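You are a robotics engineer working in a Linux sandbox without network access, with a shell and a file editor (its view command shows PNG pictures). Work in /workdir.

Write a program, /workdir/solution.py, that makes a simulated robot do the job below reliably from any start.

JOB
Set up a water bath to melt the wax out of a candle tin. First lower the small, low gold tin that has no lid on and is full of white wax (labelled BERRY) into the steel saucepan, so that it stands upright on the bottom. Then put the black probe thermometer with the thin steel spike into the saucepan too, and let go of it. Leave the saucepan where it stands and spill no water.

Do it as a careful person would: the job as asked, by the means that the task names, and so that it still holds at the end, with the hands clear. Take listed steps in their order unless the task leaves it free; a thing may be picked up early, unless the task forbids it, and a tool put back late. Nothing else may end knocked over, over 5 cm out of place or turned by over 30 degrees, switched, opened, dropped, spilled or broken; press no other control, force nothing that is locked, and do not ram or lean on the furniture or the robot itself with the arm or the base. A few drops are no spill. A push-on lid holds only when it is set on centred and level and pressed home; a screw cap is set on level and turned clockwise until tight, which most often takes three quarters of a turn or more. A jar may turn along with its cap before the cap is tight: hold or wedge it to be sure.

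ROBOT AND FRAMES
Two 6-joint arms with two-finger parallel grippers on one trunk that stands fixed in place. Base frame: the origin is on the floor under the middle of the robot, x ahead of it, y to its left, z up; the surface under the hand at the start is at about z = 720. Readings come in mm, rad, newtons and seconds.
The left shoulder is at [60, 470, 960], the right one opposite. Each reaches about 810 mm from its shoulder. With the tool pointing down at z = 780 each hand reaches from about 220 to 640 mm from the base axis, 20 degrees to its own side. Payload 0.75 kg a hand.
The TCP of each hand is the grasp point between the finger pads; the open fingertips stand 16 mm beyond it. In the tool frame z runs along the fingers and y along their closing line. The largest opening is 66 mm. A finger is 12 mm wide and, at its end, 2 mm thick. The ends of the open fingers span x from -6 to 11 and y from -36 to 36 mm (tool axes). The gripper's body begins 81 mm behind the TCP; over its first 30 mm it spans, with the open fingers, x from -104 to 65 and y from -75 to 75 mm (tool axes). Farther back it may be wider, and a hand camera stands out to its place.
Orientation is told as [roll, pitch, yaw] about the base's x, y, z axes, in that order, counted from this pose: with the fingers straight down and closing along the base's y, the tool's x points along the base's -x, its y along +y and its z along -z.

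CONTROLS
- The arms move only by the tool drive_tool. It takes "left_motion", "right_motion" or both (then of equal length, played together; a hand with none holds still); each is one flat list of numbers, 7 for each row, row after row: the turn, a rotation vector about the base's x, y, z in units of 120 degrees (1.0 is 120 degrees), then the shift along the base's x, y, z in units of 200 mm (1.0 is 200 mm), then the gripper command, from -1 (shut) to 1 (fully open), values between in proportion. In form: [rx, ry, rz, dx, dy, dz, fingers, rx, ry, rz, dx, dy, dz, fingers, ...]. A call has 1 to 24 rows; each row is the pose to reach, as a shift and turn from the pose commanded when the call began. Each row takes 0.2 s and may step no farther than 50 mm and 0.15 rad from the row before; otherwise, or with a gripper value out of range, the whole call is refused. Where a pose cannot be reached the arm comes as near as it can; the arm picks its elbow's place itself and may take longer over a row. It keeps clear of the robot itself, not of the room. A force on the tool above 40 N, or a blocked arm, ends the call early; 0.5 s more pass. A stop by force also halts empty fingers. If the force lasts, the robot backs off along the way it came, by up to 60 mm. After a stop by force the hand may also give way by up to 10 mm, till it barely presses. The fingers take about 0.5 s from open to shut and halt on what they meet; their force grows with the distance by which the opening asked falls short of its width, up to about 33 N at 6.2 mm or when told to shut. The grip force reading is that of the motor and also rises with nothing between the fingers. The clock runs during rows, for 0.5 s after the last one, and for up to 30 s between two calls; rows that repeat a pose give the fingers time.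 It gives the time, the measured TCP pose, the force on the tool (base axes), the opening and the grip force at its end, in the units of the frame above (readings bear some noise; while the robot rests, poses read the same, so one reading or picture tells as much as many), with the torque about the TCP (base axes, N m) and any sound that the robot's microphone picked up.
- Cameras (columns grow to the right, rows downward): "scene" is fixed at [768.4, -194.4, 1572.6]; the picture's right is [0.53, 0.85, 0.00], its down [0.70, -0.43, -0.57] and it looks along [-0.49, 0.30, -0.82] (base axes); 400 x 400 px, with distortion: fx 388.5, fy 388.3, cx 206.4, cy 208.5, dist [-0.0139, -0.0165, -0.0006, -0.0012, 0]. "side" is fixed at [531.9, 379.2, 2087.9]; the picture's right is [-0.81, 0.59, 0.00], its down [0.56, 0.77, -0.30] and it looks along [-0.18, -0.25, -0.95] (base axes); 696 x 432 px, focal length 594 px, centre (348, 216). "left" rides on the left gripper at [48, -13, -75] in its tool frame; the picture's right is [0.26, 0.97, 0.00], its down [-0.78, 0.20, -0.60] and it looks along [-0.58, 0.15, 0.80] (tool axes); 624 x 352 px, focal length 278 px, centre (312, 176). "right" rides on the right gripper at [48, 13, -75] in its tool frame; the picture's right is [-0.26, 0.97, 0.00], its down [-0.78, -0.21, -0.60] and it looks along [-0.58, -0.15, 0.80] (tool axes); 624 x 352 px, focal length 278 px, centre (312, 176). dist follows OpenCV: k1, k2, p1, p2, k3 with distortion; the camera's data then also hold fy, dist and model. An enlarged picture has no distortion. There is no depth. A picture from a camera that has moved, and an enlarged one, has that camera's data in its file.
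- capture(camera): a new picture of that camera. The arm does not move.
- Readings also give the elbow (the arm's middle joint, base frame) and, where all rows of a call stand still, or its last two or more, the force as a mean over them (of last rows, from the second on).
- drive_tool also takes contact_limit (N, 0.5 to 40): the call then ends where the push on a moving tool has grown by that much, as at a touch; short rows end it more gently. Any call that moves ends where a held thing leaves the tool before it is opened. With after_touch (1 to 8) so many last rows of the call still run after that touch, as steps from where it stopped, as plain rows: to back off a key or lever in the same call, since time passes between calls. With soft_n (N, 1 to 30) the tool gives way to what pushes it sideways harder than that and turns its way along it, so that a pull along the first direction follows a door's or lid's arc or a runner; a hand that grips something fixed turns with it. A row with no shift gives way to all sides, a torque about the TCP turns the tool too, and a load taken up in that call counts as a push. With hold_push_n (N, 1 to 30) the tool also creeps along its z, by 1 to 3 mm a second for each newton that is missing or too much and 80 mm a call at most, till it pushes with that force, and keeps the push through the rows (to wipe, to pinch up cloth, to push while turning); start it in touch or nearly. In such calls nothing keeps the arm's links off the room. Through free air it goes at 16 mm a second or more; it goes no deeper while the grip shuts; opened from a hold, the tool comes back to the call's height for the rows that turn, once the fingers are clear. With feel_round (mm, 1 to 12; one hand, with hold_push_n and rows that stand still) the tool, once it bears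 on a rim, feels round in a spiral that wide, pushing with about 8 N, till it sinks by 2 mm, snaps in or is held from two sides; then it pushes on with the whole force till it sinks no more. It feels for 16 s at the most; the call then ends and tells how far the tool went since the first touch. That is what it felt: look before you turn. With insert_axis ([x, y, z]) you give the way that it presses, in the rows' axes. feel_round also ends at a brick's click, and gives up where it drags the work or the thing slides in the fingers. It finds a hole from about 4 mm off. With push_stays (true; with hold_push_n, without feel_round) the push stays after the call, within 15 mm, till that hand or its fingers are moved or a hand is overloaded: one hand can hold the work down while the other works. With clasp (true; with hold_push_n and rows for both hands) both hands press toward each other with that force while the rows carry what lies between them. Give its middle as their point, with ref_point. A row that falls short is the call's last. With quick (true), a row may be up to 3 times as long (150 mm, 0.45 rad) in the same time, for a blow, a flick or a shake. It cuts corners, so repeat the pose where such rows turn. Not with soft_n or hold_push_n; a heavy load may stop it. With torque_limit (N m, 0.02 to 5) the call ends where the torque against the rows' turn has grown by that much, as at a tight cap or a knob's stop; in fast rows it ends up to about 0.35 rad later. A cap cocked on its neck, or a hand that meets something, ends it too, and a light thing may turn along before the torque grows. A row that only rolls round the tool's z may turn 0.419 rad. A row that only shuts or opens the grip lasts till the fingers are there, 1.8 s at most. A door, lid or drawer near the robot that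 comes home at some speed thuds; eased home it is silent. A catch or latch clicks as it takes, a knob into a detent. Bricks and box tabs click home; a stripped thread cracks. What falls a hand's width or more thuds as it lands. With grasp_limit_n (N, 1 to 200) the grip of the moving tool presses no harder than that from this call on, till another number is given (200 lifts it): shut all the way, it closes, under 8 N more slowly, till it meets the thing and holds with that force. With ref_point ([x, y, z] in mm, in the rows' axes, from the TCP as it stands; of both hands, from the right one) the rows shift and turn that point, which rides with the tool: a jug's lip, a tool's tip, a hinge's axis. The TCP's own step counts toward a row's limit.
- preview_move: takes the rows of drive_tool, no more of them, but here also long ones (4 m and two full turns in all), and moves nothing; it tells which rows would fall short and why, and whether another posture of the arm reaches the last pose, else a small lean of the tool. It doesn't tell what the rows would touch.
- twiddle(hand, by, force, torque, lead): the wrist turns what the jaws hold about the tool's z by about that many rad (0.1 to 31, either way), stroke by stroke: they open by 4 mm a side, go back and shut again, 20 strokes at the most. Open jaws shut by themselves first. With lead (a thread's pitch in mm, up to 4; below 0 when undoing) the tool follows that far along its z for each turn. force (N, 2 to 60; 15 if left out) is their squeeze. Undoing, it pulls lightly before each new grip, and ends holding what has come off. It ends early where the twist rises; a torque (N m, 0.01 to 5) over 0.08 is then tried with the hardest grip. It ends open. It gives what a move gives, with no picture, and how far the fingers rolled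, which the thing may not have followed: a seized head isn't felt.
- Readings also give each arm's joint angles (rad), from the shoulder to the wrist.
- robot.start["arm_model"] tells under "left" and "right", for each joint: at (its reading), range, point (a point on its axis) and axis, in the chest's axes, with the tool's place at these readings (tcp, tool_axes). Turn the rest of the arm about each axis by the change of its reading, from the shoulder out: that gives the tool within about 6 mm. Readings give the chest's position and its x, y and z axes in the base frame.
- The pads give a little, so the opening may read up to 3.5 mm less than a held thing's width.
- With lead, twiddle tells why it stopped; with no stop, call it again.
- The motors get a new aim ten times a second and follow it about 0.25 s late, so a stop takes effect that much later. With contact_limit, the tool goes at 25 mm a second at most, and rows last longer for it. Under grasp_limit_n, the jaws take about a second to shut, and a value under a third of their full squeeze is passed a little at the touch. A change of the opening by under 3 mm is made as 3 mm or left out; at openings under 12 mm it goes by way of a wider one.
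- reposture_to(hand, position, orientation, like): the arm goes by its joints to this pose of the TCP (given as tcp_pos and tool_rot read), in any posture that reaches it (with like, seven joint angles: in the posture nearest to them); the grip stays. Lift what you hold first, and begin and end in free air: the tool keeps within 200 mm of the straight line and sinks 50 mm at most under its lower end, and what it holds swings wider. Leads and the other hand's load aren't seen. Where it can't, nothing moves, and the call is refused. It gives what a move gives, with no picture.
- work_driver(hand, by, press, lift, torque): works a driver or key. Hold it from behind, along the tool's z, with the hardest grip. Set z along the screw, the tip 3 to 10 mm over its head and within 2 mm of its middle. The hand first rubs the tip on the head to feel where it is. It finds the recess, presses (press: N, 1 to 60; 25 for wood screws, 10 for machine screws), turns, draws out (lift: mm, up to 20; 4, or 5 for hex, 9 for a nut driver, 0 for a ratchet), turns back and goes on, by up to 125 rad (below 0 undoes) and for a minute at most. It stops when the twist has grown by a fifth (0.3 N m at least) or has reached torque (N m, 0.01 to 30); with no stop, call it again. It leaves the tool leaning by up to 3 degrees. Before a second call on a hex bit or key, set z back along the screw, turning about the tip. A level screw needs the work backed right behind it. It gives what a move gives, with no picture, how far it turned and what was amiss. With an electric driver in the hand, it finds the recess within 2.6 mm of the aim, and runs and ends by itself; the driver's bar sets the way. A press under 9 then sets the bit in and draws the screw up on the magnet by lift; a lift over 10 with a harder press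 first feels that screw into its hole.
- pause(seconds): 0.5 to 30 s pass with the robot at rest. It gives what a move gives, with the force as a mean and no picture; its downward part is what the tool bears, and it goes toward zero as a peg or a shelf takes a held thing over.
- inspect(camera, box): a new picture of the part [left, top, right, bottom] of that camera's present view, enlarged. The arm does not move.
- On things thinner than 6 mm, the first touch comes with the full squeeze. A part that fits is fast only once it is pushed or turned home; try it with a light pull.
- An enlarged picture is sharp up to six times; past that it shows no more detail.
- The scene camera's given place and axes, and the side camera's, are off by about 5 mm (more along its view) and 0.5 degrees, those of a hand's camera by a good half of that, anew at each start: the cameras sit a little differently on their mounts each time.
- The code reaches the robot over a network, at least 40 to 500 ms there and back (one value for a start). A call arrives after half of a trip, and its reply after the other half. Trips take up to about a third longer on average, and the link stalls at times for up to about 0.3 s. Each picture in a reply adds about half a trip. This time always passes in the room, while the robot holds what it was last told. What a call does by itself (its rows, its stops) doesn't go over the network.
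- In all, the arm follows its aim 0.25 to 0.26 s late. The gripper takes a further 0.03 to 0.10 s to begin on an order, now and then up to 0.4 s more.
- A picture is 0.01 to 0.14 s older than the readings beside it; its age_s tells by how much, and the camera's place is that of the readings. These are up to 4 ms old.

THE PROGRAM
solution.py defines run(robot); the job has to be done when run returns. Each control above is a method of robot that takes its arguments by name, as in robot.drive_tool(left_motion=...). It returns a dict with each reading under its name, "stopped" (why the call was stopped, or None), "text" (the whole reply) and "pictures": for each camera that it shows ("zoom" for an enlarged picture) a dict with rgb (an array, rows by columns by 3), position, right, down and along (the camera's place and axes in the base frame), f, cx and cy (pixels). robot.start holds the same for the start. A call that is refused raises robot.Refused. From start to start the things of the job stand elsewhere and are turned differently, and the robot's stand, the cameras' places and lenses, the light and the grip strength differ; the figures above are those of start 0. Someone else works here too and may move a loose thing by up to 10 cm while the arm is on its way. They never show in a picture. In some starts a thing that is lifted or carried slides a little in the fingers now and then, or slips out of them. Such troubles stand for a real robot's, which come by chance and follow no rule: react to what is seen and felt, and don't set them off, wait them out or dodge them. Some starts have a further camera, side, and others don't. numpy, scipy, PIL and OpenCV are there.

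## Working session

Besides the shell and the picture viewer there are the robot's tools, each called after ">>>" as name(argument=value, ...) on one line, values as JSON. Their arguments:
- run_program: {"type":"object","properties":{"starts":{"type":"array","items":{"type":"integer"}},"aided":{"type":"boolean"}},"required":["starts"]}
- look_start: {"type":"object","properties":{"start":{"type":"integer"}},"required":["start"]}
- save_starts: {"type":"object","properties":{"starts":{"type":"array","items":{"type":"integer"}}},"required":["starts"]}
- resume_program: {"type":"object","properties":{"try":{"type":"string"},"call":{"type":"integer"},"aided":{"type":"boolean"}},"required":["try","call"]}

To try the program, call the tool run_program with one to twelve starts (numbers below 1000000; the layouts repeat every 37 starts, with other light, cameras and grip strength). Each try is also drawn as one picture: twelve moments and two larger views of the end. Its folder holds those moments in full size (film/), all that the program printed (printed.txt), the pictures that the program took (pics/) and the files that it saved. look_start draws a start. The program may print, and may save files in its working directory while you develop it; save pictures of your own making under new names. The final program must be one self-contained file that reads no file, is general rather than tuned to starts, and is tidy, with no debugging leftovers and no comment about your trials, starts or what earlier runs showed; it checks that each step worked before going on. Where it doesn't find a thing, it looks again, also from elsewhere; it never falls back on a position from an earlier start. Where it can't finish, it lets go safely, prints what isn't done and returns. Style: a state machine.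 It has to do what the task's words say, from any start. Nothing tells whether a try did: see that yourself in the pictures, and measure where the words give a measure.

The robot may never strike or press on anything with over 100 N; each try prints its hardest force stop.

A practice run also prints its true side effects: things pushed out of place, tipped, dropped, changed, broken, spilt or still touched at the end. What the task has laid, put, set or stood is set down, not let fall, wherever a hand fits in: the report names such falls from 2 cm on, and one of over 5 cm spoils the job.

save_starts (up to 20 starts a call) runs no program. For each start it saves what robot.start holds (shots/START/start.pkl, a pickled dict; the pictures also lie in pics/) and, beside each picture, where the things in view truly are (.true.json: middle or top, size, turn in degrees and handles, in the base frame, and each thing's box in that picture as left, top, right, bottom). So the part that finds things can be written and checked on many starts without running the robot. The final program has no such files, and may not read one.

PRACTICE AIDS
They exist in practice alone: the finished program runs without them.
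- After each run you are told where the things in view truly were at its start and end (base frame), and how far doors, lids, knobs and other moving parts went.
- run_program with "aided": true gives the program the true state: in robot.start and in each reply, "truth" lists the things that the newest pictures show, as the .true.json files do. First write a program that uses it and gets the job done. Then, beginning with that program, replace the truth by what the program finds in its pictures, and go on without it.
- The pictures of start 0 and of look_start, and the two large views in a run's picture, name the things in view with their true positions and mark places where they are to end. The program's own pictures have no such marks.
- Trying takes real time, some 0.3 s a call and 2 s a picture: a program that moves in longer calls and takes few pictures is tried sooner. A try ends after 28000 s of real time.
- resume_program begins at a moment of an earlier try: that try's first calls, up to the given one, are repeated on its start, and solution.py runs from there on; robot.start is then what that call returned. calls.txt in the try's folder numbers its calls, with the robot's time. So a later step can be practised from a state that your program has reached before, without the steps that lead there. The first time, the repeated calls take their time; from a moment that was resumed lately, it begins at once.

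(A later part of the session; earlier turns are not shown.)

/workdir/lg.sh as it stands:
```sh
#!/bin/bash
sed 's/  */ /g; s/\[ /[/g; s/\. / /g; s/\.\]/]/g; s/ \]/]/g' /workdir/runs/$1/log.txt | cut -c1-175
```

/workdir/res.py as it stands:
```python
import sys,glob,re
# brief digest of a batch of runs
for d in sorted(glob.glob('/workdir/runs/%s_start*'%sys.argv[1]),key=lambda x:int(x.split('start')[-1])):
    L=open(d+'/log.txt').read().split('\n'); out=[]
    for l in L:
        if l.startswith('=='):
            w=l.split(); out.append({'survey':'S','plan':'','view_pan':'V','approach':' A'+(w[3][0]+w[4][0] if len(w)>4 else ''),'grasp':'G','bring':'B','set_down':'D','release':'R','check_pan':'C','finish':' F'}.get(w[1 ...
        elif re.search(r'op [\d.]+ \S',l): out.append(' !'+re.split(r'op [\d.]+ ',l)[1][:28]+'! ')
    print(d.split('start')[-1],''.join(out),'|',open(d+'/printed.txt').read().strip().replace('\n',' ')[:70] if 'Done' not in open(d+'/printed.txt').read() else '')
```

```bash
cd /workdir; python3 res.py 033; ./lg.sh 033_start134 | sed -n '/== bring/,$p' | cut -c1-160
```

```text
133 SV AlcG !stopped in row 3 (left hand)!  <lost> <search>S AlcGBDRC ArtGBDR AltGBDRC F | 
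134 SV ArcGBDRC ArtGBDRC F | 
135 S ArcV AlcGBDRC ArtGBDR AltGBDRC F | 
136 S ArcGBDRV AlcGBDRC ArtGBDR AltGBDRC F | 
137 S Arc ArcGBDRV AlcG <put_back> !stopped in row 1 (left hand)! RS AlcG <put_back> !stopped in row 1 (left hand)! R AlcG !stopped in row 2 (left hand)!  <lost> <search>S AlcGBDRC ArtG <put_back>R ArtGBDR AltGBDRC F | 
138 S ArcGBDRV AlcGBDRC ArtGBDR AltGBDRC F | 
139 S Arc ArcGBDRV AlcGBDRC ArtGBDR AltGBDRC F | 
140 S ArcGBDRV AlcGBDRC AltGBDRC F | 
141 S ArcGBDRV AlcG !stopped in row 2 (left hand)!  <lost> <search>S AlcG <put_back> !stopped in row 1 (left hand)! RS Alc AlcGB !stopped in row 1 (left hand)!  <lost> <search>S AlcGBDRC ArtGBDR AltGBDRC F | 
142 S ArcGBDRV AlcGBDRC ArtGBDR AltGBDRC F | 
143 S <search>SV AlcGBDRC ArtG <put_back>R ArtGBDR AltGBDRC F | 
144 SV AlcGBDRC ArtGBDR AltGBDRC F | 
== bring t26 right candle tin cost 6.0 src [474.1 -140.8 719.7] hold [1.9 0.2 27] [0.3 -8.8 0.3] place [360.3 38 728.3] 60 skew [-1.1 -1.6 0]
 r t28 cmd [0 0 73.3] [0 0 0] got [2.3 1.5 71.6] [0 0 -0.1] at [478.2 -137.6 853.3] F [-1 -2 -9] op 56.8 
 r t30 cmd [-117.1 177.3 4] [-0.7 0.7 15.4] got [-110 177.7 22.6] [0.9 -1 15.7] at [368.2 40.1 875.9] F [-15 -25 -3] op 56.8 
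 fit o020 candl ok sup 1.00 seen 0.70 [368.3 39.4 848.5] d [0.3 0.3 -0.4] n [-1.5 -2] yaw 60
 fit o020 candl ok sup 1.00 seen 0.70 [368.4 39.4 848.5] d [0.3 0.3 6.6] n [-1.5 -2] yaw 60
 fit o020 candl ok sup 0.86 seen 0.69 [367.2 38.4 849.2] d [-0.9 -0.7 0.3] n [-3.2 -4.1] yaw 60
 fit o020 sauce ok sup 0.80 seen 0.22 [375.2 60.5 720.8] d [2.9 1.8 -1.5] n [-2.6 -2.7] yaw 80
 fit o020 sauce NO sup 0.06 seen 0.26 [413.7 74.3 728.2] d [-9.6 -2.5 5.9] n [-0.2 0.2] yaw 0
 fit o020 sauce NO sup 0.14 seen 0.86 [497.9 287.7 735.7] d [-0.4 10 13.4] n [-0.4 0.7] yaw 0
== set_down t30 right candle tin cost 6.0 src [474.1 -140.8 719.7] hold [1.7 0.3 27.3] [0.2 -8.5 0.3] place [359.4 35.7 726.6] 60 skew [-1.1 -1.6 0]
 r t32 cmd [-8.2 -2.8 -112] [-2 1.5 -0.2] got [-10 -4.1 -108.2] [-2.3 1.7 -0.5] at [358.2 36 767.7] F [-8 -14 4] op 56.8 
 r t33 cmd [1.8 1.3 -3.8] [0.3 -0.1 0.2] got [0.1 0.3 -5.7] [-0.1 0.1 -0] at [358.3 36.3 762] F [-13 -21 5] op 56.8 
 fit o021 candl ok sup 1.00 seen 0.70 [357.3 34.2 735] d [-0.3 -0.3 0.3] n [0.2 0.5] yaw 60
 fit o021 candl ok sup 1.00 seen 0.70 [357.3 34.2 734.9] d [-0.3 -0.2 7.3] n [0.1 0.5] yaw 60
 fit o021 candl ok sup 0.77 seen 0.67 [356 33.4 735.5] d [-1.6 -1.1 0.9] n [-5.1 -2.2] yaw 60
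 r t34 cmd [-0 -0 -3] [0 0 0] got [1 1.8 -1.2] [0.5 -0.2 0.4] at [359.3 38.1 760.8] F [-2 -3 4] op 56.8 
 r t35 cmd [-0 -0 -3] [0 0 0] got [-0.6 -0.1 -3] [-0 -0.1 0.1] at [358.7 38 757.8] F [-6 -11 3] op 56.8 
 r t36 cmd [-0 -0 -3] [0 0 0] got [0.7 0.8 -0.4] [0.3 -0.1 0] at [359.4 38.8 757.4] F [-2 -1 5] op 56.8 
 r t36 cmd [-0 -0 -3] [0 0 0] got [0 -0.3 -3.1] [-0.1 0 -0] at [359.4 38.5 754.3] F [-2 -3 4] op 56.8 
 r t37 cmd [-0 -0 -3] [0 0 0] got [0.6 1.1 -1.6] [0.3 -0.2 0] at [360 39.6 752.7] F [3 5 6] op 57.0 
 r t38 cmd [-0 -0 -3] [0 0 0] got [0.5 0.5 0.1] [0.1 -0.1 0] at [360.5 40.1 752.8] F [4 2 10] op 57.0 
 r t39 cmd [0 0 2.9] [0 0 0] got [0 0 0] [0 0 0] at [360.5 40.1 752.8] F [-5 -10 6] op 57.0 
== release t39 right candle tin cost 6.0 src [474.1 -140.8 719.7] hold [2.1 0.1 27] [0.3 -8.6 0.3] place [359.4 35.7 726.6] 60 skew [-1.1 -1.6 0]
 r t40 cmd [0 0 0] [0 0 0] got [0 -0.3 -1.1] [-0.1 0.1 -0.2] at [360.5 39.8 751.7] F [0 0 4] op 66.0 
 r t42 cmd [-5.3 -9.9 69.1] [0 0 -0] got [-7.9 -13 45.7] [-1.7 1 -0] at [352.6 26.8 797.4] F [14 20 -6] op 66.0 
 r t43 cmd [2.6 3.1 23.4] [1.7 -1 -0] got [1.2 1.9 19.6] [1 -0.6 0] at [353.8 28.7 817] F [2 3 -8] op 66.0 
== check_pan t43 right candle tin cost 6.0 src [474.1 -140.8 719.7] hold [2.1 0.1 27] [0.3 -8.6 0.3] place [359.4 35.7 726.6] 60 skew [-1.1 -1.6 0]
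 r t44 cmd [0 0 68] [0 0 0] got [2.2 1.2 69.7] [0 0 0.1] at [356 29.9 886.7] F [-2 -2 -8] op 66.0 
 r t45 cmd [-27.3 -47.8 27.6] [1.1 -1.1 -0.1] got [-24.8 -44.7 33.2] [1.8 -1.7 -0.1] at [331.2 -14.8 919.9] F [11 19 0] op 66.0 
 r t46 cmd [-2.5 -3.1 -5.6] [-0.7 0.5 -0] got [-2.1 -3.8 -4.3] [-0.6 0.3 0] at [329.1 -18.6 915.6] F [10 16 0] op 66.0 
 fit o022 sauce ok sup 0.80 seen 0.71 [367.3 57.7 721.8] d [-4.1 1.2 1.2] n [-0.5 -1.6] yaw 80
 fit o022 sauce ok sup 0.79 seen 0.73 [367.3 57.7 721.8] d [-1.1 1.2 1.2] n [-0.5 -1.5] yaw -0
 fit o022 candl ok sup 0.93 seen 1.00 [353 33.2 722.8] d [0.8 1.8 -2.7] n [-0.4 -1.1] yaw -0
== plan t46 right thermometer cost 6.0 src [474.1 -140.8 719.7] hold [2.1 0.1 27] [0.3 -8.6 0.3] place [359.4 35.7 726.6] 60 skew [-1.5 -0 0]
== approach t46 right thermometer cost 9.8 src [335.3 -106.8 720] hold [3 1.8 21.7] [-10 0 0] place [431 68.4 795.1] 180 skew [-1.5 -0 0]
 r t51 cmd [31.4 -105.2 -30.6] [0.7 -17.5 127.5] got [29.7 -102.4 -27.1] [1.1 -10.9 128.1] at [358.8 -121 888.5] F [13 13 -5] op 50.0 
 r t52 cmd [1.7 -2.8 -38.5] [2.3 -3.9 -0.3] got [1.8 -3.5 -30.7] [2.5 -4.2 -0.4] at [360.6 -124.5 857.8] F [9 8 0] op 50.0 
 fit o023 therm ok sup 0.83 seen 1.00 [334.4 -108.1 718.7] d [-0.9 -1.2 -1.3] n [0 0] yaw -168
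 r t53 cmd [-26.3 3 -53.4] [-0.2 0.2 3.1] got [-23.7 3 -42.4] [0.9 -0.8 3] at [336.9 -121.5 815.4] F [4 3 6] op 50.0 
 r t54 cmd [-2.6 0 -11] [-1.2 1 0.1] got [-5.5 -1.2 -13.6] [-1.2 1.1 0] at [331.4 -122.7 801.8] F [-3 -6 4] op 50.0 
 fit o024 therm ok sup 0.87 seen 0.93 [335.4 -106.5 720.5] d [1 1.6 1.8] n [-0.2 -0] yaw -168
 r t56 cmd [2.3 8.3 -28.1] [0 -0.3 -0.3] got [-0.3 5.3 -28.1] [-0.6 0.2 -0] at [331.1 -117.4 773.7] F [-8 -11 6] op 50.0 
 r t56 cmd [2.7 3 0.4] [0.6 -0.4 -0.3] got [3.6 4 0.4] [0.7 -0.6 -0.3] at [334.7 -113.4 774.1] F [-8 -11 5] op 50.0 
 fit o025 therm ok sup 0.90 seen 0.96 [335.4 -106.9 720.2] d [0.3 -0.4 -0.2] n [0.2 0] yaw -168
 r t58 cmd [-1.4 2.8 -24.3] [-0.1 0.3 0.1] got [-1.7 2.2 -25.2] [0.1 0.2 0.2] at [333 -111.2 748.9] F [-8 -11 5] op 50.0 
 r t58 cmd [-0 -0 -3] [0 0 0] got [-0.2 -0.1 -2.3] [-0.1 -0 -0] at [332.8 -111.3 746.6] F [-7 -9 6] op 50.0 
 r t59 cmd [-0 -0 -3] [0 0 0] got [0.4 0.1 -3.4] [-0.1 -0 -0.1] at [333.2 -111.2 743.2] F [-8 -10 6] op 50.0 
 r t60 cmd [-0 -0 -1.5] [0 0 0] got [0.8 0.6 -1.2] [0.1 -0.2 0.1] at [334 -110.6 742] F [-6 -6 7] op 50.0 
 fit o026 therm ok sup 0.87 seen 0.97 [335.7 -106.2 720.5] d [0.1 0.7 0.2] n [0 0] yaw -168
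== grasp t60 right thermometer cost 9.8 src [335.7 -106.2 720.5] hold [3 1.8 21.7] [-10 0 0] place [431 68.4 795.1] 180 skew [-1.5 -0 0]
 r t62 cmd [0 0 0] [0 0 0] got [-0.3 0.4 -0.3] [0.1 -0 0.1] at [333.7 -110.2 741.7] F [-8 -8 6] op 20.2 
 r t63 cmd [0 0 35] [0 0 0] got [-3.1 -3.7 17.7] [-1.3 1.1 -0.1] at [330.6 -113.9 759.4] F [0 0 -9] op 20.2 
 r t64 cmd [3.1 3.7 17.3] [1.3 -1.1 0.1] got [2.2 4.3 17.6] [1.1 -0.6 0.3] at [332.8 -109.6 777] F [-3 -1 -9] op 20.2 
 r t65 cmd [20 0 0] [0 -0 -0] got [22.7 3.6 13.6] [1.5 -1.1 0] at [355.5 -106 790.6] F [-11 -10 2] op 20.2 
 r t65 cmd [-2.7 -3.6 -13.6] [-1.5 1.1 0] got [-1.5 -3.2 -12] [-1.1 1.1 -0.1] at [354 -109.2 778.6] F [-9 -9 3] op 20.2 
 fit o027 therm ok sup 0.81 seen 0.98 [356.1 -106 757.5] d [-0.1 0.8 0.4] n [0.4 -0.2] yaw -168
 fit o027 therm ok sup 0.81 seen 0.98 [356 -106 757.4] d [-0.2 0.8 3.1] n [0.6 -0.1] yaw -168
 fit o027 therm ok sup 0.82 seen 0.98 [356.3 -106 757.7] d [0.1 0.8 0.7] n [0 -0.3] yaw -168
== bring t65 right thermometer cost 9.8 src [355.7 -106.2 720.5] hold [2.9 2.6 21.1] [-10.2 0.4 0.3] place [431 68.4 795.1] 180 skew [-1.5 -0 0]
 r t67 cmd [0 0 91.4] [0 0 0] got [-0.6 -1.3 73.5] [-1.5 1.4 -0.1] at [353.4 -110.5 852.1] F [-1 -1 -9] op 20.2 
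 r t68 cmd [0.6 1.3 17.9] [1.5 -1.4 0] got [2.2 2.2 19.6] [1.4 -1.3 -0.3] at [355.6 -108.3 871.7] F [3 3 -7] op 20.2 
 r t70 cmd [82.5 174.1 42.4] [2.6 -29.5 -12.2] got [83.9 173.5 53.3] [3.3 -31.2 -10.7] at [439.5 65.2 925] F [-13 -23 -3] op 20.2 
 fit o028 therm ok sup 0.75 seen 0.98 [452.8 67.9 908.6] d [0 -0.1 0.3] n [-29.7 -0.4] yaw -179
 fit o028 therm ok sup 0.74 seen 0.98 [452.8 68 908.5] d [0 -0 2.9] n [-29.5 -0.4] yaw -179
 fit o028 therm ok sup 0.76 seen 0.98 [452.8 67.8 908.8] d [0 -0.1 0.4] n [-29.9 -0.4] yaw -179
 fit o028 sauce ok sup 1.00 seen 0.22 [373.5 41.5 717.5] d [7.8 -10.9 -2] n [-0.8 0.6] yaw 80
== set_down t70 right thermometer cost 9.8 src [355.7 -106.2 720.5] hold [2.9 2.5 20.9] [-10.2 -0 0.4] place [437.6 58.5 793.1] 180 skew [-1.5 -0 0]
 r t72 cmd [-14.7 -9.3 -105.1] [-0 1.9 -0.7] got [-12.6 -6.7 -100.2] [0.6 1.4 -0.9] at [426.9 58.5 824.8] F [-3 -7 4] op 20.2 
 r t73 cmd [-3.4 -3.1 -2.5] [-0.6 0.4 0.2] got [-3.4 -4.7 -9.8] [-1 0.5 0] at [423.5 53.8 815] F [7 11 1] op 20.2 
 r t74 cmd [2.9 2.7 2.2] [0.4 -0 0.1] got [-0.2 2 2] [0.2 0.2 0.4] at [423.3 55.8 817] F [-11 -20 0] op 20.2 
 r t75 cmd [2.4 0.4 1.4] [0.2 -0.3 -0.3] got [1.2 2 4] [0.4 -0.3 0] at [424.5 57.8 821] F [-13 -22 2] op 20.2 
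 fit o029 therm ok sup 0.71 seen 0.98 [437.3 60.4 804.2] d [0 -0 0] n [-28.2 -0.3] yaw -180
 fit o029 therm ok sup 0.72 seen 0.98 [437.3 60.5 803.9] d [-0 0.1 2.5] n [-28 -0.3] yaw -179
 fit o029 therm ok sup 0.70 seen 0.98 [437.3 60.6 803.9] d [-0 0.1 -0.3] n [-27.9 -0.4] yaw -179
 r t76 cmd [-0 -0 -3] [0 0 0] got [0.2 -0.3 -2.3] [-0.2 0.1 0.1] at [424.7 57.5 818.7] F [-8 -14 4] op 20.2 
 r t76 cmd [-0 -0 -3] [0 0 0] got [0.6 0.7 -0.3] [0.1 -0.2 0.1] at [425.3 58.2 818.4] F [-4 -6 6] op 20.2 
 r t77 cmd [-0 -0 -3] [0 0 0] got [0.3 0.3 -1] [0.3 -0.2 -0.2] at [425.6 58.5 817.4] F [-1 0 5] op 20.2 
 r t78 cmd [-0 -0 -3] [0 0 0] got [0.6 -1.1 -2.5] [0 -0.1 -0.4] at [426.2 57.4 814.9] F [0 2 4] op 20.2 
 r t79 cmd [-0 -0 -3] [0 0 0] got [-0.4 -0.4 -3.2] [-0.2 0.1 -0.2] at [425.8 57 811.7] F [-10 -17 7] op 20.2 
 r t80 cmd [-0 -0 -3] [0 0 0] got [0.4 0.9 -0.3] [0.2 -0.2 0.1] at [426.2 57.9 811.4] F [-5 -10 7] op 20.2 
 r t80 cmd [-0 -0 -3] [0 0 0] got [0.7 0.8 -0.3] [0.2 -0.2 0.2] at [426.9 58.7 811.1] F [-10 -17 10] op 20.2 
 r t81 cmd [0 0 3.1] [0 0 0] got [0.1 0.1 0] [-0 0 -0] at [427 58.8 811.1] F [-3 -4 7] op 20.2 
== release t81 right thermometer cost 9.8 src [355.7 -106.2 720.5] hold [2.9 2.5 20.9] [-10.2 -0.1 0.1] place [437.6 58.5 793.1] 180 skew [-1.5 -0 0]
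 r t84 cmd [0 0 0] [0 0 0] got [-0.4 -0.9 -0.1] [-0.3 0.2 -0.2] at [426.6 57.9 811] F [-7 -15 -1] op 29.2 
 r t85 cmd [-34.3 -12.6 59.7] [-0 0 0] got [-33 -14.4 31.4] [-1.2 1 -0] at [393.6 43.5 842.4] F [11 21 -6] op 29.2 
 r t86 cmd [-1.3 1.8 28.3] [1.2 -1 0] got [-1.2 -1.5 24.3] [0.2 -0.7 -0] at [392.4 42 866.7] F [3 4 -7] op 29.2 
== check_pan t86 right thermometer cost 9.8 src [355.7 -106.2 720.5] hold [2.9 2.5 20.9] [-10.2 -0.1 0.1] place [437.6 58.5 793.1] 180 skew [-1.5 -0 0]
 r t87 cmd [0 0 18.3] [0 0 0] got [-0.2 0.6 18.8] [0.3 -0.1 0.2] at [392.2 42.6 885.5] F [0 -1 -8] op 66.0 
 r t89 cmd [22.7 -49.9 39.3] [11.4 22.1 -10.4] got [22 -45.3 40.6] [11.3 21.5 -11.5] at [414.2 -2.7 926.1] F [-1 -1 -9] op 66.0 
 fit o030 sauce ok sup 0.89 seen 0.84 [371.5 45.5 719] d [-0.8 3.1 1.5] n [-1.2 0.8] yaw 80
 fit o030 candl ok sup 0.87 seen 0.90 [354.8 27.3 729.4] d [1 -0.3 2.7] n [-0.4 -0.8] yaw -0
 fit o030 therm ok sup 0.46 seen 1.00 [426.9 59.6 794] d [-8.1 -8 -3.6] n [-28.1 -0.5] yaw 179
 fit o030 therm ok sup 0.57 seen 1.00 [427.2 54.8 793.3] d [0.7 4.4 0.4] n [-26.8 3.5] yaw 175
== finish t89 right [] cost 9.8 src [355.7 -106.2 720.5] hold [2.9 2.5 20.9] [-10.2 -0.1 0.1] place [437.6 58.5 793.1] 180 skew [-0 0 0]
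 r t96 cmd [-89.7 -367.1 81.6] [6.7 27.9 -128.5] got [-87.1 -362.9 109.1] [4.7 24.1 -129.3] at [327.1 -365.6 1035.2] F [12 6 4] op 66.0 
 r t97 cmd [-24.5 -100.1 22.2] [-2.9 3.2 -35.8] got [-26 -100.2 23.2] [-3.6 3.4 -35.5] at [301.1 -465.8 1058.4] F [5 0 -5] op 66.0 
```

>>> run_program(starts=[145,146,147,148,149,150,151,152,153,154,155,156])

```text
start 145: the program ran to its end; ended at 258 s after 171 calls; force stops 0; side effects: none; picture: runs/034_start145/film.png
truly, at the start (base frame, mm): candle tin middle [412.0, -49.0, 738.0], turned 64.0 degrees; saucepan top [427.0, 283.0, 726.0], turned -162.0 degrees; probe thermometer middle [311.0, -65.0, 728.0], turned 97.0 degrees; saucepan middle [359.0, 261.0, 763.0], turned -162.0 degrees; tin lid middle [350.0, -250.0, 726.0], turned -90.0 degrees; crumpled tissue middle [555.0, 74.0, 729.0], its own corners [[528.0, 110.0, 726.0], [534.0, 47.0, 720.0], [582.0, 44.0, 720.0], [576.0, 99.0, 721.0]], 61% lying open
truly, at the end (base frame, mm): candle tin middle [413.0, 258.0, 744.0], turned 65.0 degrees; saucepan top [427.0, 283.0, 726.0], turned -162.0 degrees; probe thermometer middle [427.0, 295.0, 773.0], turned -33.0 degrees; saucepan middle [359.0, 261.0, 763.0], turned -162.0 degrees; thermometer power button middle [375.0, 329.0, 818.0], slid to -0.0 (shut 0.0, open 1.0); thermometer hold button middle [402.0, 312.0, 800.0], slid to -0.0 (shut 0.0, open 1.0); tin lid middle [350.0, -250.0, 726.0], turned -90.0 degrees; fresh tissue middle [529.0, -550.0, 721.0], its own corners [[481.0, -495.0, 721.0], [470.0, -594.0, 720.0], [573.0, -605.0, 720.0], [582.0, -505.0, 720.0]], 100% lying open; spoon middle [540.0, -435.0, 729.0], turned 6.0 degrees
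truly, parts that move: thermometer hold button slides from 0 (shut) to 1 (open) mm: -0 at the start, -0 to -0 on the way, -0 at the end; thermometer power button slides from 0 (shut) to 1 (open) mm: -0 at the start, -0 to -0 on the way, -0 at the end; scale power button slides from 0 (shut) to 1 (open) mm: -0 at the start, -0 to -0 on the way, -0 at the end; scale tare button slides from 0 (shut) to 1 (open) mm: -0 at the start, -0 to -0 on the way, -0 at the end; scale light button slides from 0 (shut) to 1 (open) mm: -0 at the start, -0 to -0 on the way, -0 at the end; notebook cover turns from 0 (shut) to 178 (open) degrees: -0 at the start, -0 to -0 on the way, -0 at the end; gas knob turns from 0 (shut) to -120 (open) degrees: -0 at the start, -0 to -0 on the way, -0 at the end
Done: the tin stands in the saucepan and the thermometer leans in it.
t258 surveys 2 approaches 5 grasps 4 search

start 146: the program ran to its end; ended at 137 s after 113 calls; force stops 0; side effects: none; picture: runs/034_start146/film.png
truly, at the start (base frame, mm): candle tin middle [538.0, -155.0, 738.0], turned 158.0 degrees; saucepan top [337.0, 48.0, 726.0], turned 102.0 degrees; probe thermometer middle [271.0, -129.0, 728.0], turned 169.0 degrees; saucepan middle [322.0, 118.0, 763.0], turned 102.0 degrees; crumpled tissue middle [605.0, -26.0, 729.0], its own corners [[578.0, 10.0, 726.0], [584.0, -53.0, 720.0], [632.0, -56.0, 720.0], [626.0, -1.0, 721.0]], 61% lying open; lighter middle [694.0, 18.0, 726.0], turned -60.0 degrees
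truly, at the end (base frame, mm): candle tin middle [322.0, 29.0, 744.0], turned -172.0 degrees; saucepan top [337.0, 48.0, 726.0], turned 102.0 degrees; probe thermometer middle [335.0, 56.0, 773.0], turned -49.0 degrees; saucepan middle [322.0, 119.0, 763.0], turned 102.0 degrees; tin lid middle [400.0, -350.0, 726.0], turned -90.0 degrees; thermometer power button middle [294.0, 102.0, 818.0], slid to -0.0 (shut 0.0, open 1.0)
truly, parts that move: thermometer hold button slides from 0 (shut) to 1 (open) mm: -0 at the start, -0 to -0 on the way, -0 at the end; thermometer power button slides from 0 (shut) to 1 (open) mm: -0 at the start, -0 to -0 on the way, -0 at the end; scale power button slides from 0 (shut) to 1 (open) mm: -0 at the start, -0 to -0 on the way, -0 at the end; scale tare button slides from 0 (shut) to 1 (open) mm: -0 at the start, -0 to -0 on the way, -0 at the end; scale light button slides from 0 (shut) to 1 (open) mm: -0 at the start, -0 to -0 on the way, -0 at the end; notebook cover turns from 0 (shut) to 178 (open) degrees: -0 at the start, -0 to -0 on the way, -0 at the end; lighter button slides from 0 (shut) to 4 (open) mm: -0 at the start, -0 to -0 on the way, -0 at the end
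Done: the tin stands in the saucepan and the thermometer leans in it.
t137 surveys 2 approaches 3 grasps 2 recover search

start 147: the program ran to its end; ended at 231 s after 166 calls; force stops 0; side effects: none; picture: runs/034_start147/film.png
truly, at the start (base frame, mm): candle tin middle [463.0, -42.0, 738.0], turned 6.0 degrees; saucepan top [380.0, 291.0, 726.0], turned -94.0 degrees; probe thermometer middle [278.0, -94.0, 728.0], turned 105.0 degrees; saucepan middle [375.0, 219.0, 763.0], turned -94.0 degrees; tin lid middle [350.0, -300.0, 726.0], turned -90.0 degrees; crumpled tissue middle [555.0, 24.0, 729.0], its own corners [[528.0, 60.0, 726.0], [534.0, -3.0, 720.0], [582.0, -6.0, 720.0], [576.0, 49.0, 721.0]], 61% lying open
truly, at the end (base frame, mm): candle tin middle [378.0, 315.0, 744.0], turned 95.0 degrees; saucepan top [380.0, 291.0, 726.0], turned -94.0 degrees; probe thermometer middle [371.0, 274.0, 774.0], turned -5.0 degrees; saucepan middle [375.0, 219.0, 763.0], turned -94.0 degrees; thermometer power button middle [309.0, 282.0, 819.0], slid to -0.0 (shut 0.0, open 1.0); thermometer hold button middle [342.0, 280.0, 800.0], slid to -0.0 (shut 0.0, open 1.0); tin lid middle [350.0, -300.0, 726.0], turned -90.0 degrees; spoon middle [540.0, -485.0, 729.0], turned 6.0 degrees; fresh tissue middle [529.0, -600.0, 721.0], its own corners [[480.0, -545.0, 721.0], [470.0, -644.0, 720.0], [573.0, -655.0, 720.0], [582.0, -556.0, 720.0]], 100% lying open
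truly, parts that move: thermometer hold button slides from 0 (shut) to 1 (open) mm: -0 at the start, -0 to -0 on the way, -0 at the end; thermometer power button slides from 0 (shut) to 1 (open) mm: -0 at the start, -0 to -0 on the way, -0 at the end; scale power button slides from 0 (shut) to 1 (open) mm: -0 at the start, -0 to -0 on the way, -0 at the end; scale tare button slides from 0 (shut) to 1 (open) mm: -0 at the start, -0 to -0 on the way, -0 at the end; scale light button slides from 0 (shut) to 1 (open) mm: -0 at the start, -0 to -0 on the way, -0 at the end; lighter button slides from 0 (shut) to 4 (open) mm: -0 at the start, -0 to -0 on the way, -0 at the end; gas knob turns from 0 (shut) to -120 (open) degrees: -0 at the start, -0 to -0 on the way, -0 at the end; notebook cover turns from 0 (shut) to 178 (open) degrees: -0 at the start, -0 to -0 on the way, -0 at the end
Done: the tin stands in the saucepan and the thermometer leans in it.
t230 surveys 1 approaches 4 grasps 4

start 148: the program ran to its end; ended at 205 s after 166 calls; force stops 0; side effects: none; picture: runs/034_start148/film.png
truly, at the start (base frame, mm): candle tin middle [517.0, -96.0, 738.0], turned 122.0 degrees; saucepan top [457.0, 323.0, 726.0], turned -163.0 degrees; probe thermometer middle [280.0, -33.0, 728.0], turned 118.0 degrees; saucepan middle [388.0, 302.0, 763.0], turned -163.0 degrees; tin lid middle [400.0, -250.0, 726.0], turned -90.0 degrees; crumpled tissue middle [605.0, 74.0, 729.0], its own corners [[578.0, 110.0, 726.0], [584.0, 47.0, 720.0], [632.0, 44.0, 720.0], [626.0, 99.0, 721.0]], 61% lying open; black pen middle [752.0, 260.0, 725.0], turned 111.0 degrees; scale power button middle [707.0, -83.0, 744.0], slid to -0.0 (shut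 0.0, open 1.0); lighter middle [694.0, 118.0, 726.0], turned -60.0 degrees; scale tare button middle [710.0, -100.0, 744.0], slid to -0.0 (shut 0.0, open 1.0); scale light button middle [712.0, -117.0, 744.0], slid to -0.0 (shut 0.0, open 1.0)
truly, at the end (base frame, mm): candle tin middle [441.0, 348.0, 744.0], turned 122.0 degrees; saucepan top [457.0, 323.0, 726.0], turned -163.0 degrees; probe thermometer middle [457.0, 310.0, 773.0], turned 36.0 degrees; saucepan middle [388.0, 302.0, 763.0], turned -163.0 degrees; thermometer power button middle [406.0, 276.0, 818.0], slid to -0.0 (shut 0.0, open 1.0); thermometer hold button middle [432.0, 295.0, 800.0], slid to -0.0 (shut 0.0, open 1.0); tin lid middle [400.0, -250.0, 726.0], turned -90.0 degrees; fresh tissue middle [579.0, -550.0, 721.0], its own corners [[530.0, -495.0, 721.0], [520.0, -594.0, 720.0], [623.0, -605.0, 720.0], [632.0, -506.0, 720.0]], 100% lying open
truly, parts that move: scale power button slides from 0 (shut) to 1 (open) mm: -0 at the start, -0 to -0 on the way, -0 at the end; scale tare button slides from 0 (shut) to 1 (open) mm: -0 at the start, -0 to -0 on the way, -0 at the end; scale light button slides from 0 (shut) to 1 (open) mm: -0 at the start, -0 to -0 on the way, -0 at the end; thermometer hold button slides from 0 (shut) to 1 (open) mm: -0 at the start, -0 to -0 on the way, -0 at the end; thermometer power button slides from 0 (shut) to 1 (open) mm: -0 at the start, -0 to -0 on the way, -0 at the end; notebook cover turns from 0 (shut) to 178 (open) degrees: -0 at the start, -0 to -0 on the way, -0 at the end; gas knob turns from 0 (shut) to -120 (open) degrees: -0 at the start, -0 to -0 on the way, -0 at the end
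Done: the tin stands in the saucepan and the thermometer leans in it.
t205 surveys 1 approaches 5 grasps 4

start 149: the program ran to its end; ended at 240 s after 182 calls; force stops 0; side effects: none; picture: runs/034_start149/film.png
truly, at the start (base frame, mm): candle tin middle [544.0, -89.0, 738.0], turned 4.0 degrees; saucepan top [449.0, 273.0, 726.0], turned 178.0 degrees; probe thermometer middle [355.0, -199.0, 728.0], turned -159.0 degrees; saucepan middle [377.0, 276.0, 763.0], turned 178.0 degrees; tin lid middle [400.0, -300.0, 726.0], turned -90.0 degrees; crumpled tissue middle [605.0, 24.0, 729.0], its own corners [[578.0, 60.0, 726.0], [584.0, -3.0, 720.0], [632.0, -6.0, 720.0], [626.0, 49.0, 721.0]], 61% lying open
truly, at the end (base frame, mm): candle tin middle [435.0, 300.0, 744.0], turned -56.0 degrees; saucepan top [449.0, 273.0, 726.0], turned 178.0 degrees; probe thermometer middle [449.0, 257.0, 773.0], turned 27.0 degrees; saucepan middle [377.0, 275.0, 763.0], turned 178.0 degrees; thermometer power button middle [393.0, 230.0, 818.0], slid to -0.0 (shut 0.0, open 1.0); thermometer hold button middle [422.0, 245.0, 800.0], slid to -0.0 (shut 0.0, open 1.0); tin lid middle [400.0, -300.0, 726.0], turned -90.0 degrees
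truly, parts that move: thermometer hold button slides from 0 (shut) to 1 (open) mm: -0 at the start, -0 to -0 on the way, -0 at the end; thermometer power button slides from 0 (shut) to 1 (open) mm: -0 at the start, -0 to -0 on the way, -0 at the end; scale power button slides from 0 (shut) to 1 (open) mm: -0 at the start, -0 to -0 on the way, -0 at the end; scale tare button slides from 0 (shut) to 1 (open) mm: -0 at the start, -0 to -0 on the way, -0 at the end; scale light button slides from 0 (shut) to 1 (open) mm: -0 at the start, -0 to -0 on the way, -0 at the end; notebook cover turns from 0 (shut) to 178 (open) degrees: -0 at the start, -0 to -0 on the way, -0 at the end; lighter button slides from 0 (shut) to 4 (open) mm: -0 at the start, -0 to -0 on the way, -0 at the end; gas knob turns from 0 (shut) to -120 (open) degrees: -0 at the start, -0 to -0 on the way, -0 at the end
Done: the tin stands in the saucepan and the thermometer leans in it.
t239 surveys 1 approaches 5 grasps 5 put_back

start 150: the program ran to its end; ended at 280 s after 202 calls; force stops 0; side effects: none; picture: runs/034_start150/film.png
truly, at the start (base frame, mm): candle tin middle [513.0, -129.0, 738.0], turned -128.0 degrees; saucepan top [391.0, 134.0, 726.0], turned -152.0 degrees; probe thermometer middle [356.0, -133.0, 728.0], turned -164.0 degrees; saucepan middle [327.0, 100.0, 763.0], turned -152.0 degrees; tin lid middle [350.0, -350.0, 726.0], turned -90.0 degrees; spoon middle [540.0, -535.0, 729.0], turned 6.0 degrees; notebook cover middle [588.0, -390.0, 726.0], turned to -0.0 degrees (shut 0.0, open 178.0); notebook middle [588.0, -390.0, 723.0], turned -75.0 degrees; fresh tissue middle [529.0, -650.0, 721.0], its own corners [[481.0, -595.0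, 721.0], [470.0, -694.0, 720.0], [573.0, -705.0, 720.0], [582.0, -605.0, 720.0]], 100% lying open; thermometer hold button middle [393.0, -123.0, 738.0], slid to -0.0 (shut 0.0, open 1.0); crumpled tissue middle [555.0, -26.0, 729.0], its own corners [[528.0, 10.0, 726.0], [534.0, -53.0, 720.0], [582.0, -56.0, 720.0], [576.0, -1.0, 721.0]], 61% lying open; paper tissue middle [615.0, -337.0, 720.0], its own corners [[543.0, -323.0, 720.0], [597.0, -408.0, 720.0], [687.0, -351.0, 720.0], [633.0, -266.0, 720.0]], 100% lying open; tin lid middle [695.0, -650.0, 769.0], turned -50.0 degrees; tin lid middle [745.0, -565.0, 769.0], turned -90.0 degrees; lighter middle [644.0, 18.0, 726.0], turned -60.0 degrees
truly, at the end (base frame, mm): candle tin middle [377.0, 157.0, 744.0], turned -60.0 degrees; saucepan top [391.0, 134.0, 726.0], turned -152.0 degrees; probe thermometer middle [400.0, 133.0, 773.0], turned -144.0 degrees; saucepan middle [327.0, 100.0, 763.0], turned -152.0 degrees; tin lid middle [350.0, -350.0, 726.0], turned -90.0 degrees; thermometer power button middle [449.0, 171.0, 818.0], slid to -0.0 (shut 0.0, open 1.0); thermometer hold button middle [423.0, 152.0, 800.0], slid to -0.0 (shut 0.0, open 1.0); spoon middle [540.0, -535.0, 729.0], turned 6.0 degrees; fresh tissue middle [529.0, -650.0, 721.0], its own corners [[481.0, -595.0, 721.0], [470.0, -694.0, 720.0], [573.0, -705.0, 720.0], [582.0, -605.0, 720.0]], 100% lying open; notebook cover middle [588.0, -390.0, 726.0], turned to -0.0 degrees (shut 0.0, open 178.0); notebook middle [588.0, -390.0, 723.0], turned -75.0 degrees
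truly, parts that move: notebook cover turns from 0 (shut) to 178 (open) degrees: -0 at the start, -0 to -0 on the way, -0 at the end; thermometer hold button slides from 0 (shut) to 1 (open) mm: -0 at the start, -0 to -0 on the way, -0 at the end; thermometer power button slides from 0 (shut) to 1 (open) mm: -0 at the start, -0 to -0 on the way, -0 at the end; scale power button slides from 0 (shut) to 1 (open) mm: -0 at the start, -0 to -0 on the way, -0 at the end; scale tare button slides from 0 (shut) to 1 (open) mm: -0 at the start, -0 to -0 on the way, -0 at the end; scale light button slides from 0 (shut) to 1 (open) mm: -0 at the start, -0 to -0 on the way, -0 at the end; lighter button slides from 0 (shut) to 4 (open) mm: -0 at the start, -0 to -0 on the way, -0 at the end
Done: the tin stands in the saucepan and the thermometer leans in it.
t280 surveys 1 approaches 6 grasps 5

start 151: the program ran to its end; ended at 174 s after 157 calls; force stops 0; side effects: none; picture: runs/034_start151/film.png
truly, at the start (base frame, mm): candle tin middle [447.0, -35.0, 738.0], turned -28.0 degrees; saucepan top [418.0, 333.0, 726.0], turned -127.0 degrees; probe thermometer middle [502.0, -254.0, 728.0], turned -88.0 degrees; saucepan middle [375.0, 275.0, 763.0], turned -127.0 degrees; tin lid middle [400.0, -250.0, 726.0], turned -90.0 degrees; crumpled tissue middle [605.0, 74.0, 729.0], its own corners [[578.0, 110.0, 726.0], [584.0, 47.0, 720.0], [632.0, 44.0, 720.0], [626.0, 99.0, 721.0]], 61% lying open
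truly, at the end (base frame, mm): candle tin middle [404.0, 358.0, 744.0], turned -56.0 degrees; saucepan top [418.0, 333.0, 726.0], turned -126.0 degrees; probe thermometer middle [415.0, 314.0, 773.0], turned 18.0 degrees; saucepan middle [375.0, 275.0, 763.0], turned -126.0 degrees; thermometer power button middle [356.0, 296.0, 819.0], slid to -0.0 (shut 0.0, open 1.0); thermometer hold button middle [387.0, 306.0, 801.0], slid to -0.0 (shut 0.0, open 1.0); tin lid middle [400.0, -250.0, 726.0], turned -90.0 degrees; fresh tissue middle [579.0, -550.0, 721.0], its own corners [[531.0, -495.0, 721.0], [520.0, -594.0, 720.0], [623.0, -605.0, 720.0], [632.0, -505.0, 720.0]], 100% lying open
truly, parts that move: thermometer power button slides from 0 (shut) to 1 (open) mm: -0 at the start, -0 to -0 on the way, -0 at the end; thermometer hold button slides from 0 (shut) to 1 (open) mm: -0 at the start, -0 to -0 on the way, -0 at the end; scale power button slides from 0 (shut) to 1 (open) mm: -0 at the start, -0 to -0 on the way, -0 at the end; scale tare button slides from 0 (shut) to 1 (open) mm: -0 at the start, -0 to -0 on the way, -0 at the end; notebook cover turns from 0 (shut) to 178 (open) degrees: -0 at the start, -0 to -0 on the way, -0 at the end; scale light button slides from 0 (shut) to 1 (open) mm: -0 at the start, -0 to -0 on the way, -0 at the end; gas knob turns from 0 (shut) to -120 (open) degrees: -0 at the start, -0 to -0 on the way, -0 at the end; lighter button slides from 0 (shut) to 4 (open) mm: -0 at the start, -0 to -0 on the way, -0 at the end
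Done: the tin stands in the saucepan and the thermometer leans in it.
t174 surveys 1 approaches 4 grasps 4

start 152: the program ran to its end; ended at 172 s after 161 calls; force stops 0; side effects: none; picture: runs/034_start152/film.png
truly, at the start (base frame, mm): candle tin middle [367.0, -125.0, 738.0], turned 133.0 degrees; saucepan top [405.0, 134.0, 726.0], turned -9.0 degrees; probe thermometer middle [510.0, -141.0, 728.0], turned 101.0 degrees; saucepan middle [476.0, 123.0, 763.0], turned -9.0 degrees; tin lid middle [450.0, -400.0, 726.0], turned -90.0 degrees
truly, at the end (base frame, mm): candle tin middle [383.0, 122.0, 744.0], turned 88.0 degrees; saucepan top [405.0, 134.0, 726.0], turned -9.0 degrees; probe thermometer middle [409.0, 144.0, 773.0], turned -59.0 degrees; saucepan middle [476.0, 123.0, 763.0], turned -9.0 degrees; thermometer power button middle [377.0, 197.0, 818.0], slid to -0.0 (shut 0.0, open 1.0); tin lid middle [450.0, -400.0, 726.0], turned -90.0 degrees; thermometer hold button middle [394.0, 170.0, 800.0], slid to -0.0 (shut 0.0, open 1.0)
truly, parts that move: thermometer hold button slides from 0 (shut) to 1 (open) mm: -0 at the start, -0 to -0 on the way, -0 at the end; thermometer power button slides from 0 (shut) to 1 (open) mm: -0 at the start, -0 to -0 on the way, -0 at the end; scale power button slides from 0 (shut) to 1 (open) mm: -0 at the start, -0 to -0 on the way, -0 at the end; scale tare button slides from 0 (shut) to 1 (open) mm: -0 at the start, -0 to -0 on the way, -0 at the end; scale light button slides from 0 (shut) to 1 (open) mm: -0 at the start, -0 to -0 on the way, -0 at the end; gas knob turns from 0 (shut) to -120 (open) degrees: -0 at the start, -0 to -0 on the way, -0 at the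 end; notebook cover turns from 0 (shut) to 178 (open) degrees: -0 at the start, -0 to -0 on the way, -0 at the end; lighter button slides from 0 (shut) to 4 (open) mm: -0 at the start, -0 to -0 on the way, -0 at the end
Done: the tin stands in the saucepan and the thermometer leans in it.
t172 surveys 1 approaches 5 grasps 4

start 153: the program ran to its end; ended at 177 s after 166 calls; force stops 0; side effects: none; picture: runs/034_start153/film.png
truly, at the start (base frame, mm): candle tin middle [396.0, -67.0, 738.0], turned -159.0 degrees; saucepan top [374.0, 153.0, 726.0], turned 94.0 degrees; probe thermometer middle [374.0, -192.0, 728.0], turned -17.0 degrees; saucepan middle [370.0, 225.0, 763.0], turned 94.0 degrees; thermometer power button middle [302.0, -170.0, 738.0], slid to -0.0 (shut 0.0, open 1.0); tin lid middle [350.0, -300.0, 726.0], turned -90.0 degrees; crumpled tissue middle [555.0, 24.0, 729.0], its own corners [[528.0, 60.0, 726.0], [534.0, -3.0, 720.0], [582.0, -6.0, 720.0], [576.0, 49.0, 721.0]], 61% lying open; scale power button middle [657.0, -133.0, 744.0], slid to -0.0 (shut 0.0, open 1.0); lighter middle [644.0, 68.0, 726.0], turned -60.0 degrees; scale tare button middle [659.0, -150.0, 744.0], slid to -0.0 (shut 0.0, open 1.0); scale light button middle [662.0, -167.0, 744.0], slid to -0.0 (shut 0.0, open 1.0); notebook cover middle [588.0, -340.0, 726.0], turned to -0.0 degrees (shut 0.0, open 178.0); paper tissue middle [615.0, -287.0, 720.0], its own corners [[543.0, -274.0, 720.0], [597.0, -358.0, 720.0], [686.0, -301.0, 720.0], [633.0, -217.0, 720.0]], 100% lying open; notebook middle [588.0, -340.0, 723.0], turned -76.0 degrees
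truly, at the end (base frame, mm): candle tin middle [348.0, 151.0, 744.0], turned 152.0 degrees; saucepan top [374.0, 153.0, 726.0], turned 94.0 degrees; probe thermometer middle [381.0, 159.0, 773.0], turned -91.0 degrees; saucepan middle [370.0, 225.0, 763.0], turned 94.0 degrees; thermometer power button middle [382.0, 221.0, 817.0], slid to -0.0 (shut 0.0, open 1.0); tin lid middle [350.0, -300.0, 726.0], turned -90.0 degrees; thermometer hold button middle [381.0, 188.0, 799.0], slid to -0.0 (shut 0.0, open 1.0); spoon middle [540.0, -485.0, 729.0], turned 6.0 degrees; fresh tissue middle [529.0, -600.0, 721.0], its own corners [[480.0, -545.0, 721.0], [470.0, -644.0, 720.0], [573.0, -655.0, 720.0], [582.0, -556.0, 720.0]], 100% lying open; notebook cover middle [588.0, -340.0, 726.0], turned to -0.0 degrees (shut 0.0, open 178.0)
truly, parts that move: thermometer power button slides from 0 (shut) to 1 (open) mm: -0 at the start, -0 to -0 on the way, -0 at the end; scale power button slides from 0 (shut) to 1 (open) mm: -0 at the start, -0 to -0 on the way, -0 at the end; scale tare button slides from 0 (shut) to 1 (open) mm: -0 at the start, -0 to -0 on the way, -0 at the end; scale light button slides from 0 (shut) to 1 (open) mm: -0 at the start, -0 to -0 on the way, -0 at the end; notebook cover turns from 0 (shut) to 178 (open) degrees: -0 at the start, -0 to -0 on the way, -0 at the end; thermometer hold button slides from 0 (shut) to 1 (open) mm: -0 at the start, -0 to -0 on the way, -0 at the end; lighter button slides from 0 (shut) to 4 (open) mm: -0 at the start, -0 to -0 on the way, -0 at the end; gas knob turns from 0 (shut) to -120 (open) degrees: -0 at the start, -0 to -0 on the way, -0 at the end
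Done: the tin stands in the saucepan and the thermometer leans in it.
t177 surveys 1 approaches 4 grasps 4

start 154: the program ran to its end; ended at 207 s after 153 calls; force stops 0; side effects: none; picture: runs/034_start154/film.png
truly, at the start (base frame, mm): candle tin middle [270.0, -78.0, 738.0], turned -107.0 degrees; saucepan top [409.0, 102.0, 726.0], turned 165.0 degrees; probe thermometer middle [352.0, -270.0, 728.0], turned -4.0 degrees; saucepan middle [339.0, 121.0, 763.0], turned 165.0 degrees; tin lid middle [350.0, -350.0, 726.0], turned -90.0 degrees; spoon middle [540.0, -535.0, 729.0], turned 6.0 degrees; notebook cover middle [588.0, -390.0, 726.0], turned to -0.0 degrees (shut 0.0, open 178.0); notebook middle [588.0, -390.0, 723.0], turned -75.0 degrees; fresh tissue middle [529.0, -650.0, 721.0], its own corners [[481.0, -595.0, 721.0], [470.0, -694.0, 720.0], [573.0, -705.0, 720.0], [582.0, -605.0, 720.0]], 100% lying open; paper tissue middle [615.0, -337.0, 720.0], its own corners [[543.0, -323.0, 720.0], [597.0, -408.0, 720.0], [687.0, -351.0, 720.0], [633.0, -266.0, 720.0]], 100% lying open; crumpled tissue middle [555.0, -26.0, 729.0], its own corners [[528.0, 10.0, 726.0], [534.0, -53.0, 720.0], [582.0, -56.0, 720.0], [576.0, -1.0, 721.0]], 61% lying open; tin lid middle [695.0, -650.0, 769.0], turned -50.0 degrees; tin lid middle [745.0, -565.0, 769.0], turned -90.0 degrees
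truly, at the end (base frame, mm): candle tin middle [409.0, 84.0, 744.0], turned -105.0 degrees; saucepan top [409.0, 102.0, 726.0], turned 165.0 degrees; probe thermometer middle [391.0, 120.0, 775.0], turned 27.0 degrees; saucepan middle [339.0, 121.0, 763.0], turned 165.0 degrees; tin lid middle [350.0, -350.0, 726.0], turned -90.0 degrees; spoon middle [540.0, -535.0, 729.0], turned 6.0 degrees; notebook cover middle [588.0, -390.0, 726.0], turned to -0.0 degrees (shut 0.0, open 178.0); notebook middle [588.0, -390.0, 723.0], turned -75.0 degrees; fresh tissue middle [529.0, -650.0, 721.0], its own corners [[481.0, -595.0, 721.0], [470.0, -694.0, 720.0], [573.0, -705.0, 720.0], [582.0, -605.0, 720.0]], 100% lying open
truly, parts that move: notebook cover turns from 0 (shut) to 178 (open) degrees: -0 at the start, -0 to -0 on the way, -0 at the end; thermometer hold button slides from 0 (shut) to 1 (open) mm: -0 at the start, -0 to -0 on the way, -0 at the end; thermometer power button slides from 0 (shut) to 1 (open) mm: -0 at the start, -0 to -0 on the way, -0 at the end; scale power button slides from 0 (shut) to 1 (open) mm: -0 at the start, -0 to -0 on the way, -0 at the end; scale tare button slides from 0 (shut) to 1 (open) mm: -0 at the start, -0 to -0 on the way, -0 at the end; scale light button slides from 0 (shut) to 1 (open) mm: -0 at the start, -0 to -0 on the way, -0 at the end; lighter button slides from 0 (shut) to 4 (open) mm: -0 at the start, -0 to -0 on the way, -0 at the end
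The thermometer is not in the fingers; looking for it again.
Done: the tin stands in the saucepan and the thermometer leans in it.
t207 surveys 2 approaches 6 grasps 4 lost search

start 155: the program ran to its end; ended at 164 s after 119 calls; force stops 0; side effects: none; picture: runs/034_start155/film.png
truly, at the start (base frame, mm): candle tin middle [344.0, -40.0, 738.0], turned -165.0 degrees; saucepan top [449.0, 208.0, 726.0], turned 167.0 degrees; probe thermometer middle [509.0, -76.0, 728.0], turned -1.0 degrees; saucepan middle [379.0, 224.0, 763.0], turned 167.0 degrees; tin lid middle [400.0, -300.0, 726.0], turned -90.0 degrees
truly, at the end (base frame, mm): candle tin middle [464.0, 190.0, 744.0], turned -165.0 degrees; saucepan top [449.0, 208.0, 726.0], turned 167.0 degrees; probe thermometer middle [436.0, 214.0, 773.0], turned 32.0 degrees; saucepan middle [379.0, 224.0, 763.0], turned 167.0 degrees; thermometer power button middle [385.0, 179.0, 818.0], slid to -0.0 (shut 0.0, open 1.0); tin lid middle [400.0, -300.0, 726.0], turned -90.0 degrees; thermometer hold button middle [413.0, 197.0, 800.0], slid to -0.0 (shut 0.0, open 1.0)
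truly, parts that move: thermometer hold button slides from 0 (shut) to 1 (open) mm: -0 at the start, -0 to -0 on the way, -0 at the end; thermometer power button slides from 0 (shut) to 1 (open) mm: -0 at the start, -0 to -0 on the way, -0 at the end; scale power button slides from 0 (shut) to 1 (open) mm: -0 at the start, -0 to -0 on the way, -0 at the end; scale tare button slides from 0 (shut) to 1 (open) mm: -0 at the start, -0 to -0 on the way, -0 at the end; scale light button slides from 0 (shut) to 1 (open) mm: -0 at the start, -0 to -0 on the way, -0 at the end; notebook cover turns from 0 (shut) to 178 (open) degrees: -0 at the start, -0 to -0 on the way, -0 at the end; gas knob turns from 0 (shut) to -120 (open) degrees: -0 at the start, -0 to -0 on the way, -0 at the end
Done: the tin stands in the saucepan and the thermometer leans in it.
t164 surveys 1 approaches 3 grasps 3

start 156: the program ran to its end; ended at 252 s after 200 calls; force stops 0; side effects: none; picture: runs/034_start156/film.png
truly, at the start (base frame, mm): candle tin middle [318.0, -148.0, 738.0], turned 86.0 degrees; saucepan top [334.0, 189.0, 726.0], turned -16.0 degrees; probe thermometer middle [512.0, -171.0, 728.0], turned 86.0 degrees; saucepan middle [403.0, 169.0, 763.0], turned -16.0 degrees; tin lid middle [400.0, -350.0, 726.0], turned -90.0 degrees; crumpled tissue middle [605.0, -26.0, 729.0], its own corners [[578.0, 10.0, 726.0], [584.0, -53.0, 720.0], [632.0, -56.0, 720.0], [626.0, -1.0, 721.0]], 61% lying open
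truly, at the end (base frame, mm): candle tin middle [338.0, 211.0, 744.0], turned 44.0 degrees; saucepan top [334.0, 189.0, 726.0], turned -16.0 degrees; probe thermometer middle [321.0, 176.0, 773.0], turned -18.0 degrees; saucepan middle [403.0, 169.0, 763.0], turned -16.0 degrees; thermometer power button middle [263.0, 196.0, 819.0], slid to -0.0 (shut 0.0, open 1.0); tin lid middle [400.0, -350.0, 726.0], turned -90.0 degrees; thermometer hold button middle [294.0, 186.0, 801.0], slid to -0.0 (shut 0.0, open 1.0)
truly, parts that move: thermometer hold button slides from 0 (shut) to 1 (open) mm: -0 at the start, -0 to -0 on the way, -0 at the end; thermometer power button slides from 0 (shut) to 1 (open) mm: -0 at the start, -0 to -0 on the way, -0 at the end; scale power button slides from 0 (shut) to 1 (open) mm: -0 at the start, -0 to -0 on the way, -0 at the end; scale tare button slides from 0 (shut) to 1 (open) mm: -0 at the start, -0 to -0 on the way, -0 at the end; notebook cover turns from 0 (shut) to 178 (open) degrees: -0 at the start, -0 to -0 on the way, -0 at the end; scale light button slides from 0 (shut) to 1 (open) mm: -0 at the start, -0 to -0 on the way, -0 at the end; lighter button slides from 0 (shut) to 4 (open) mm: -0 at the start, -0 to -0 on the way, -0 at the end
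Done: the tin stands in the saucepan and the thermometer leans in it.
t252 surveys 1 approaches 6 grasps 5
```

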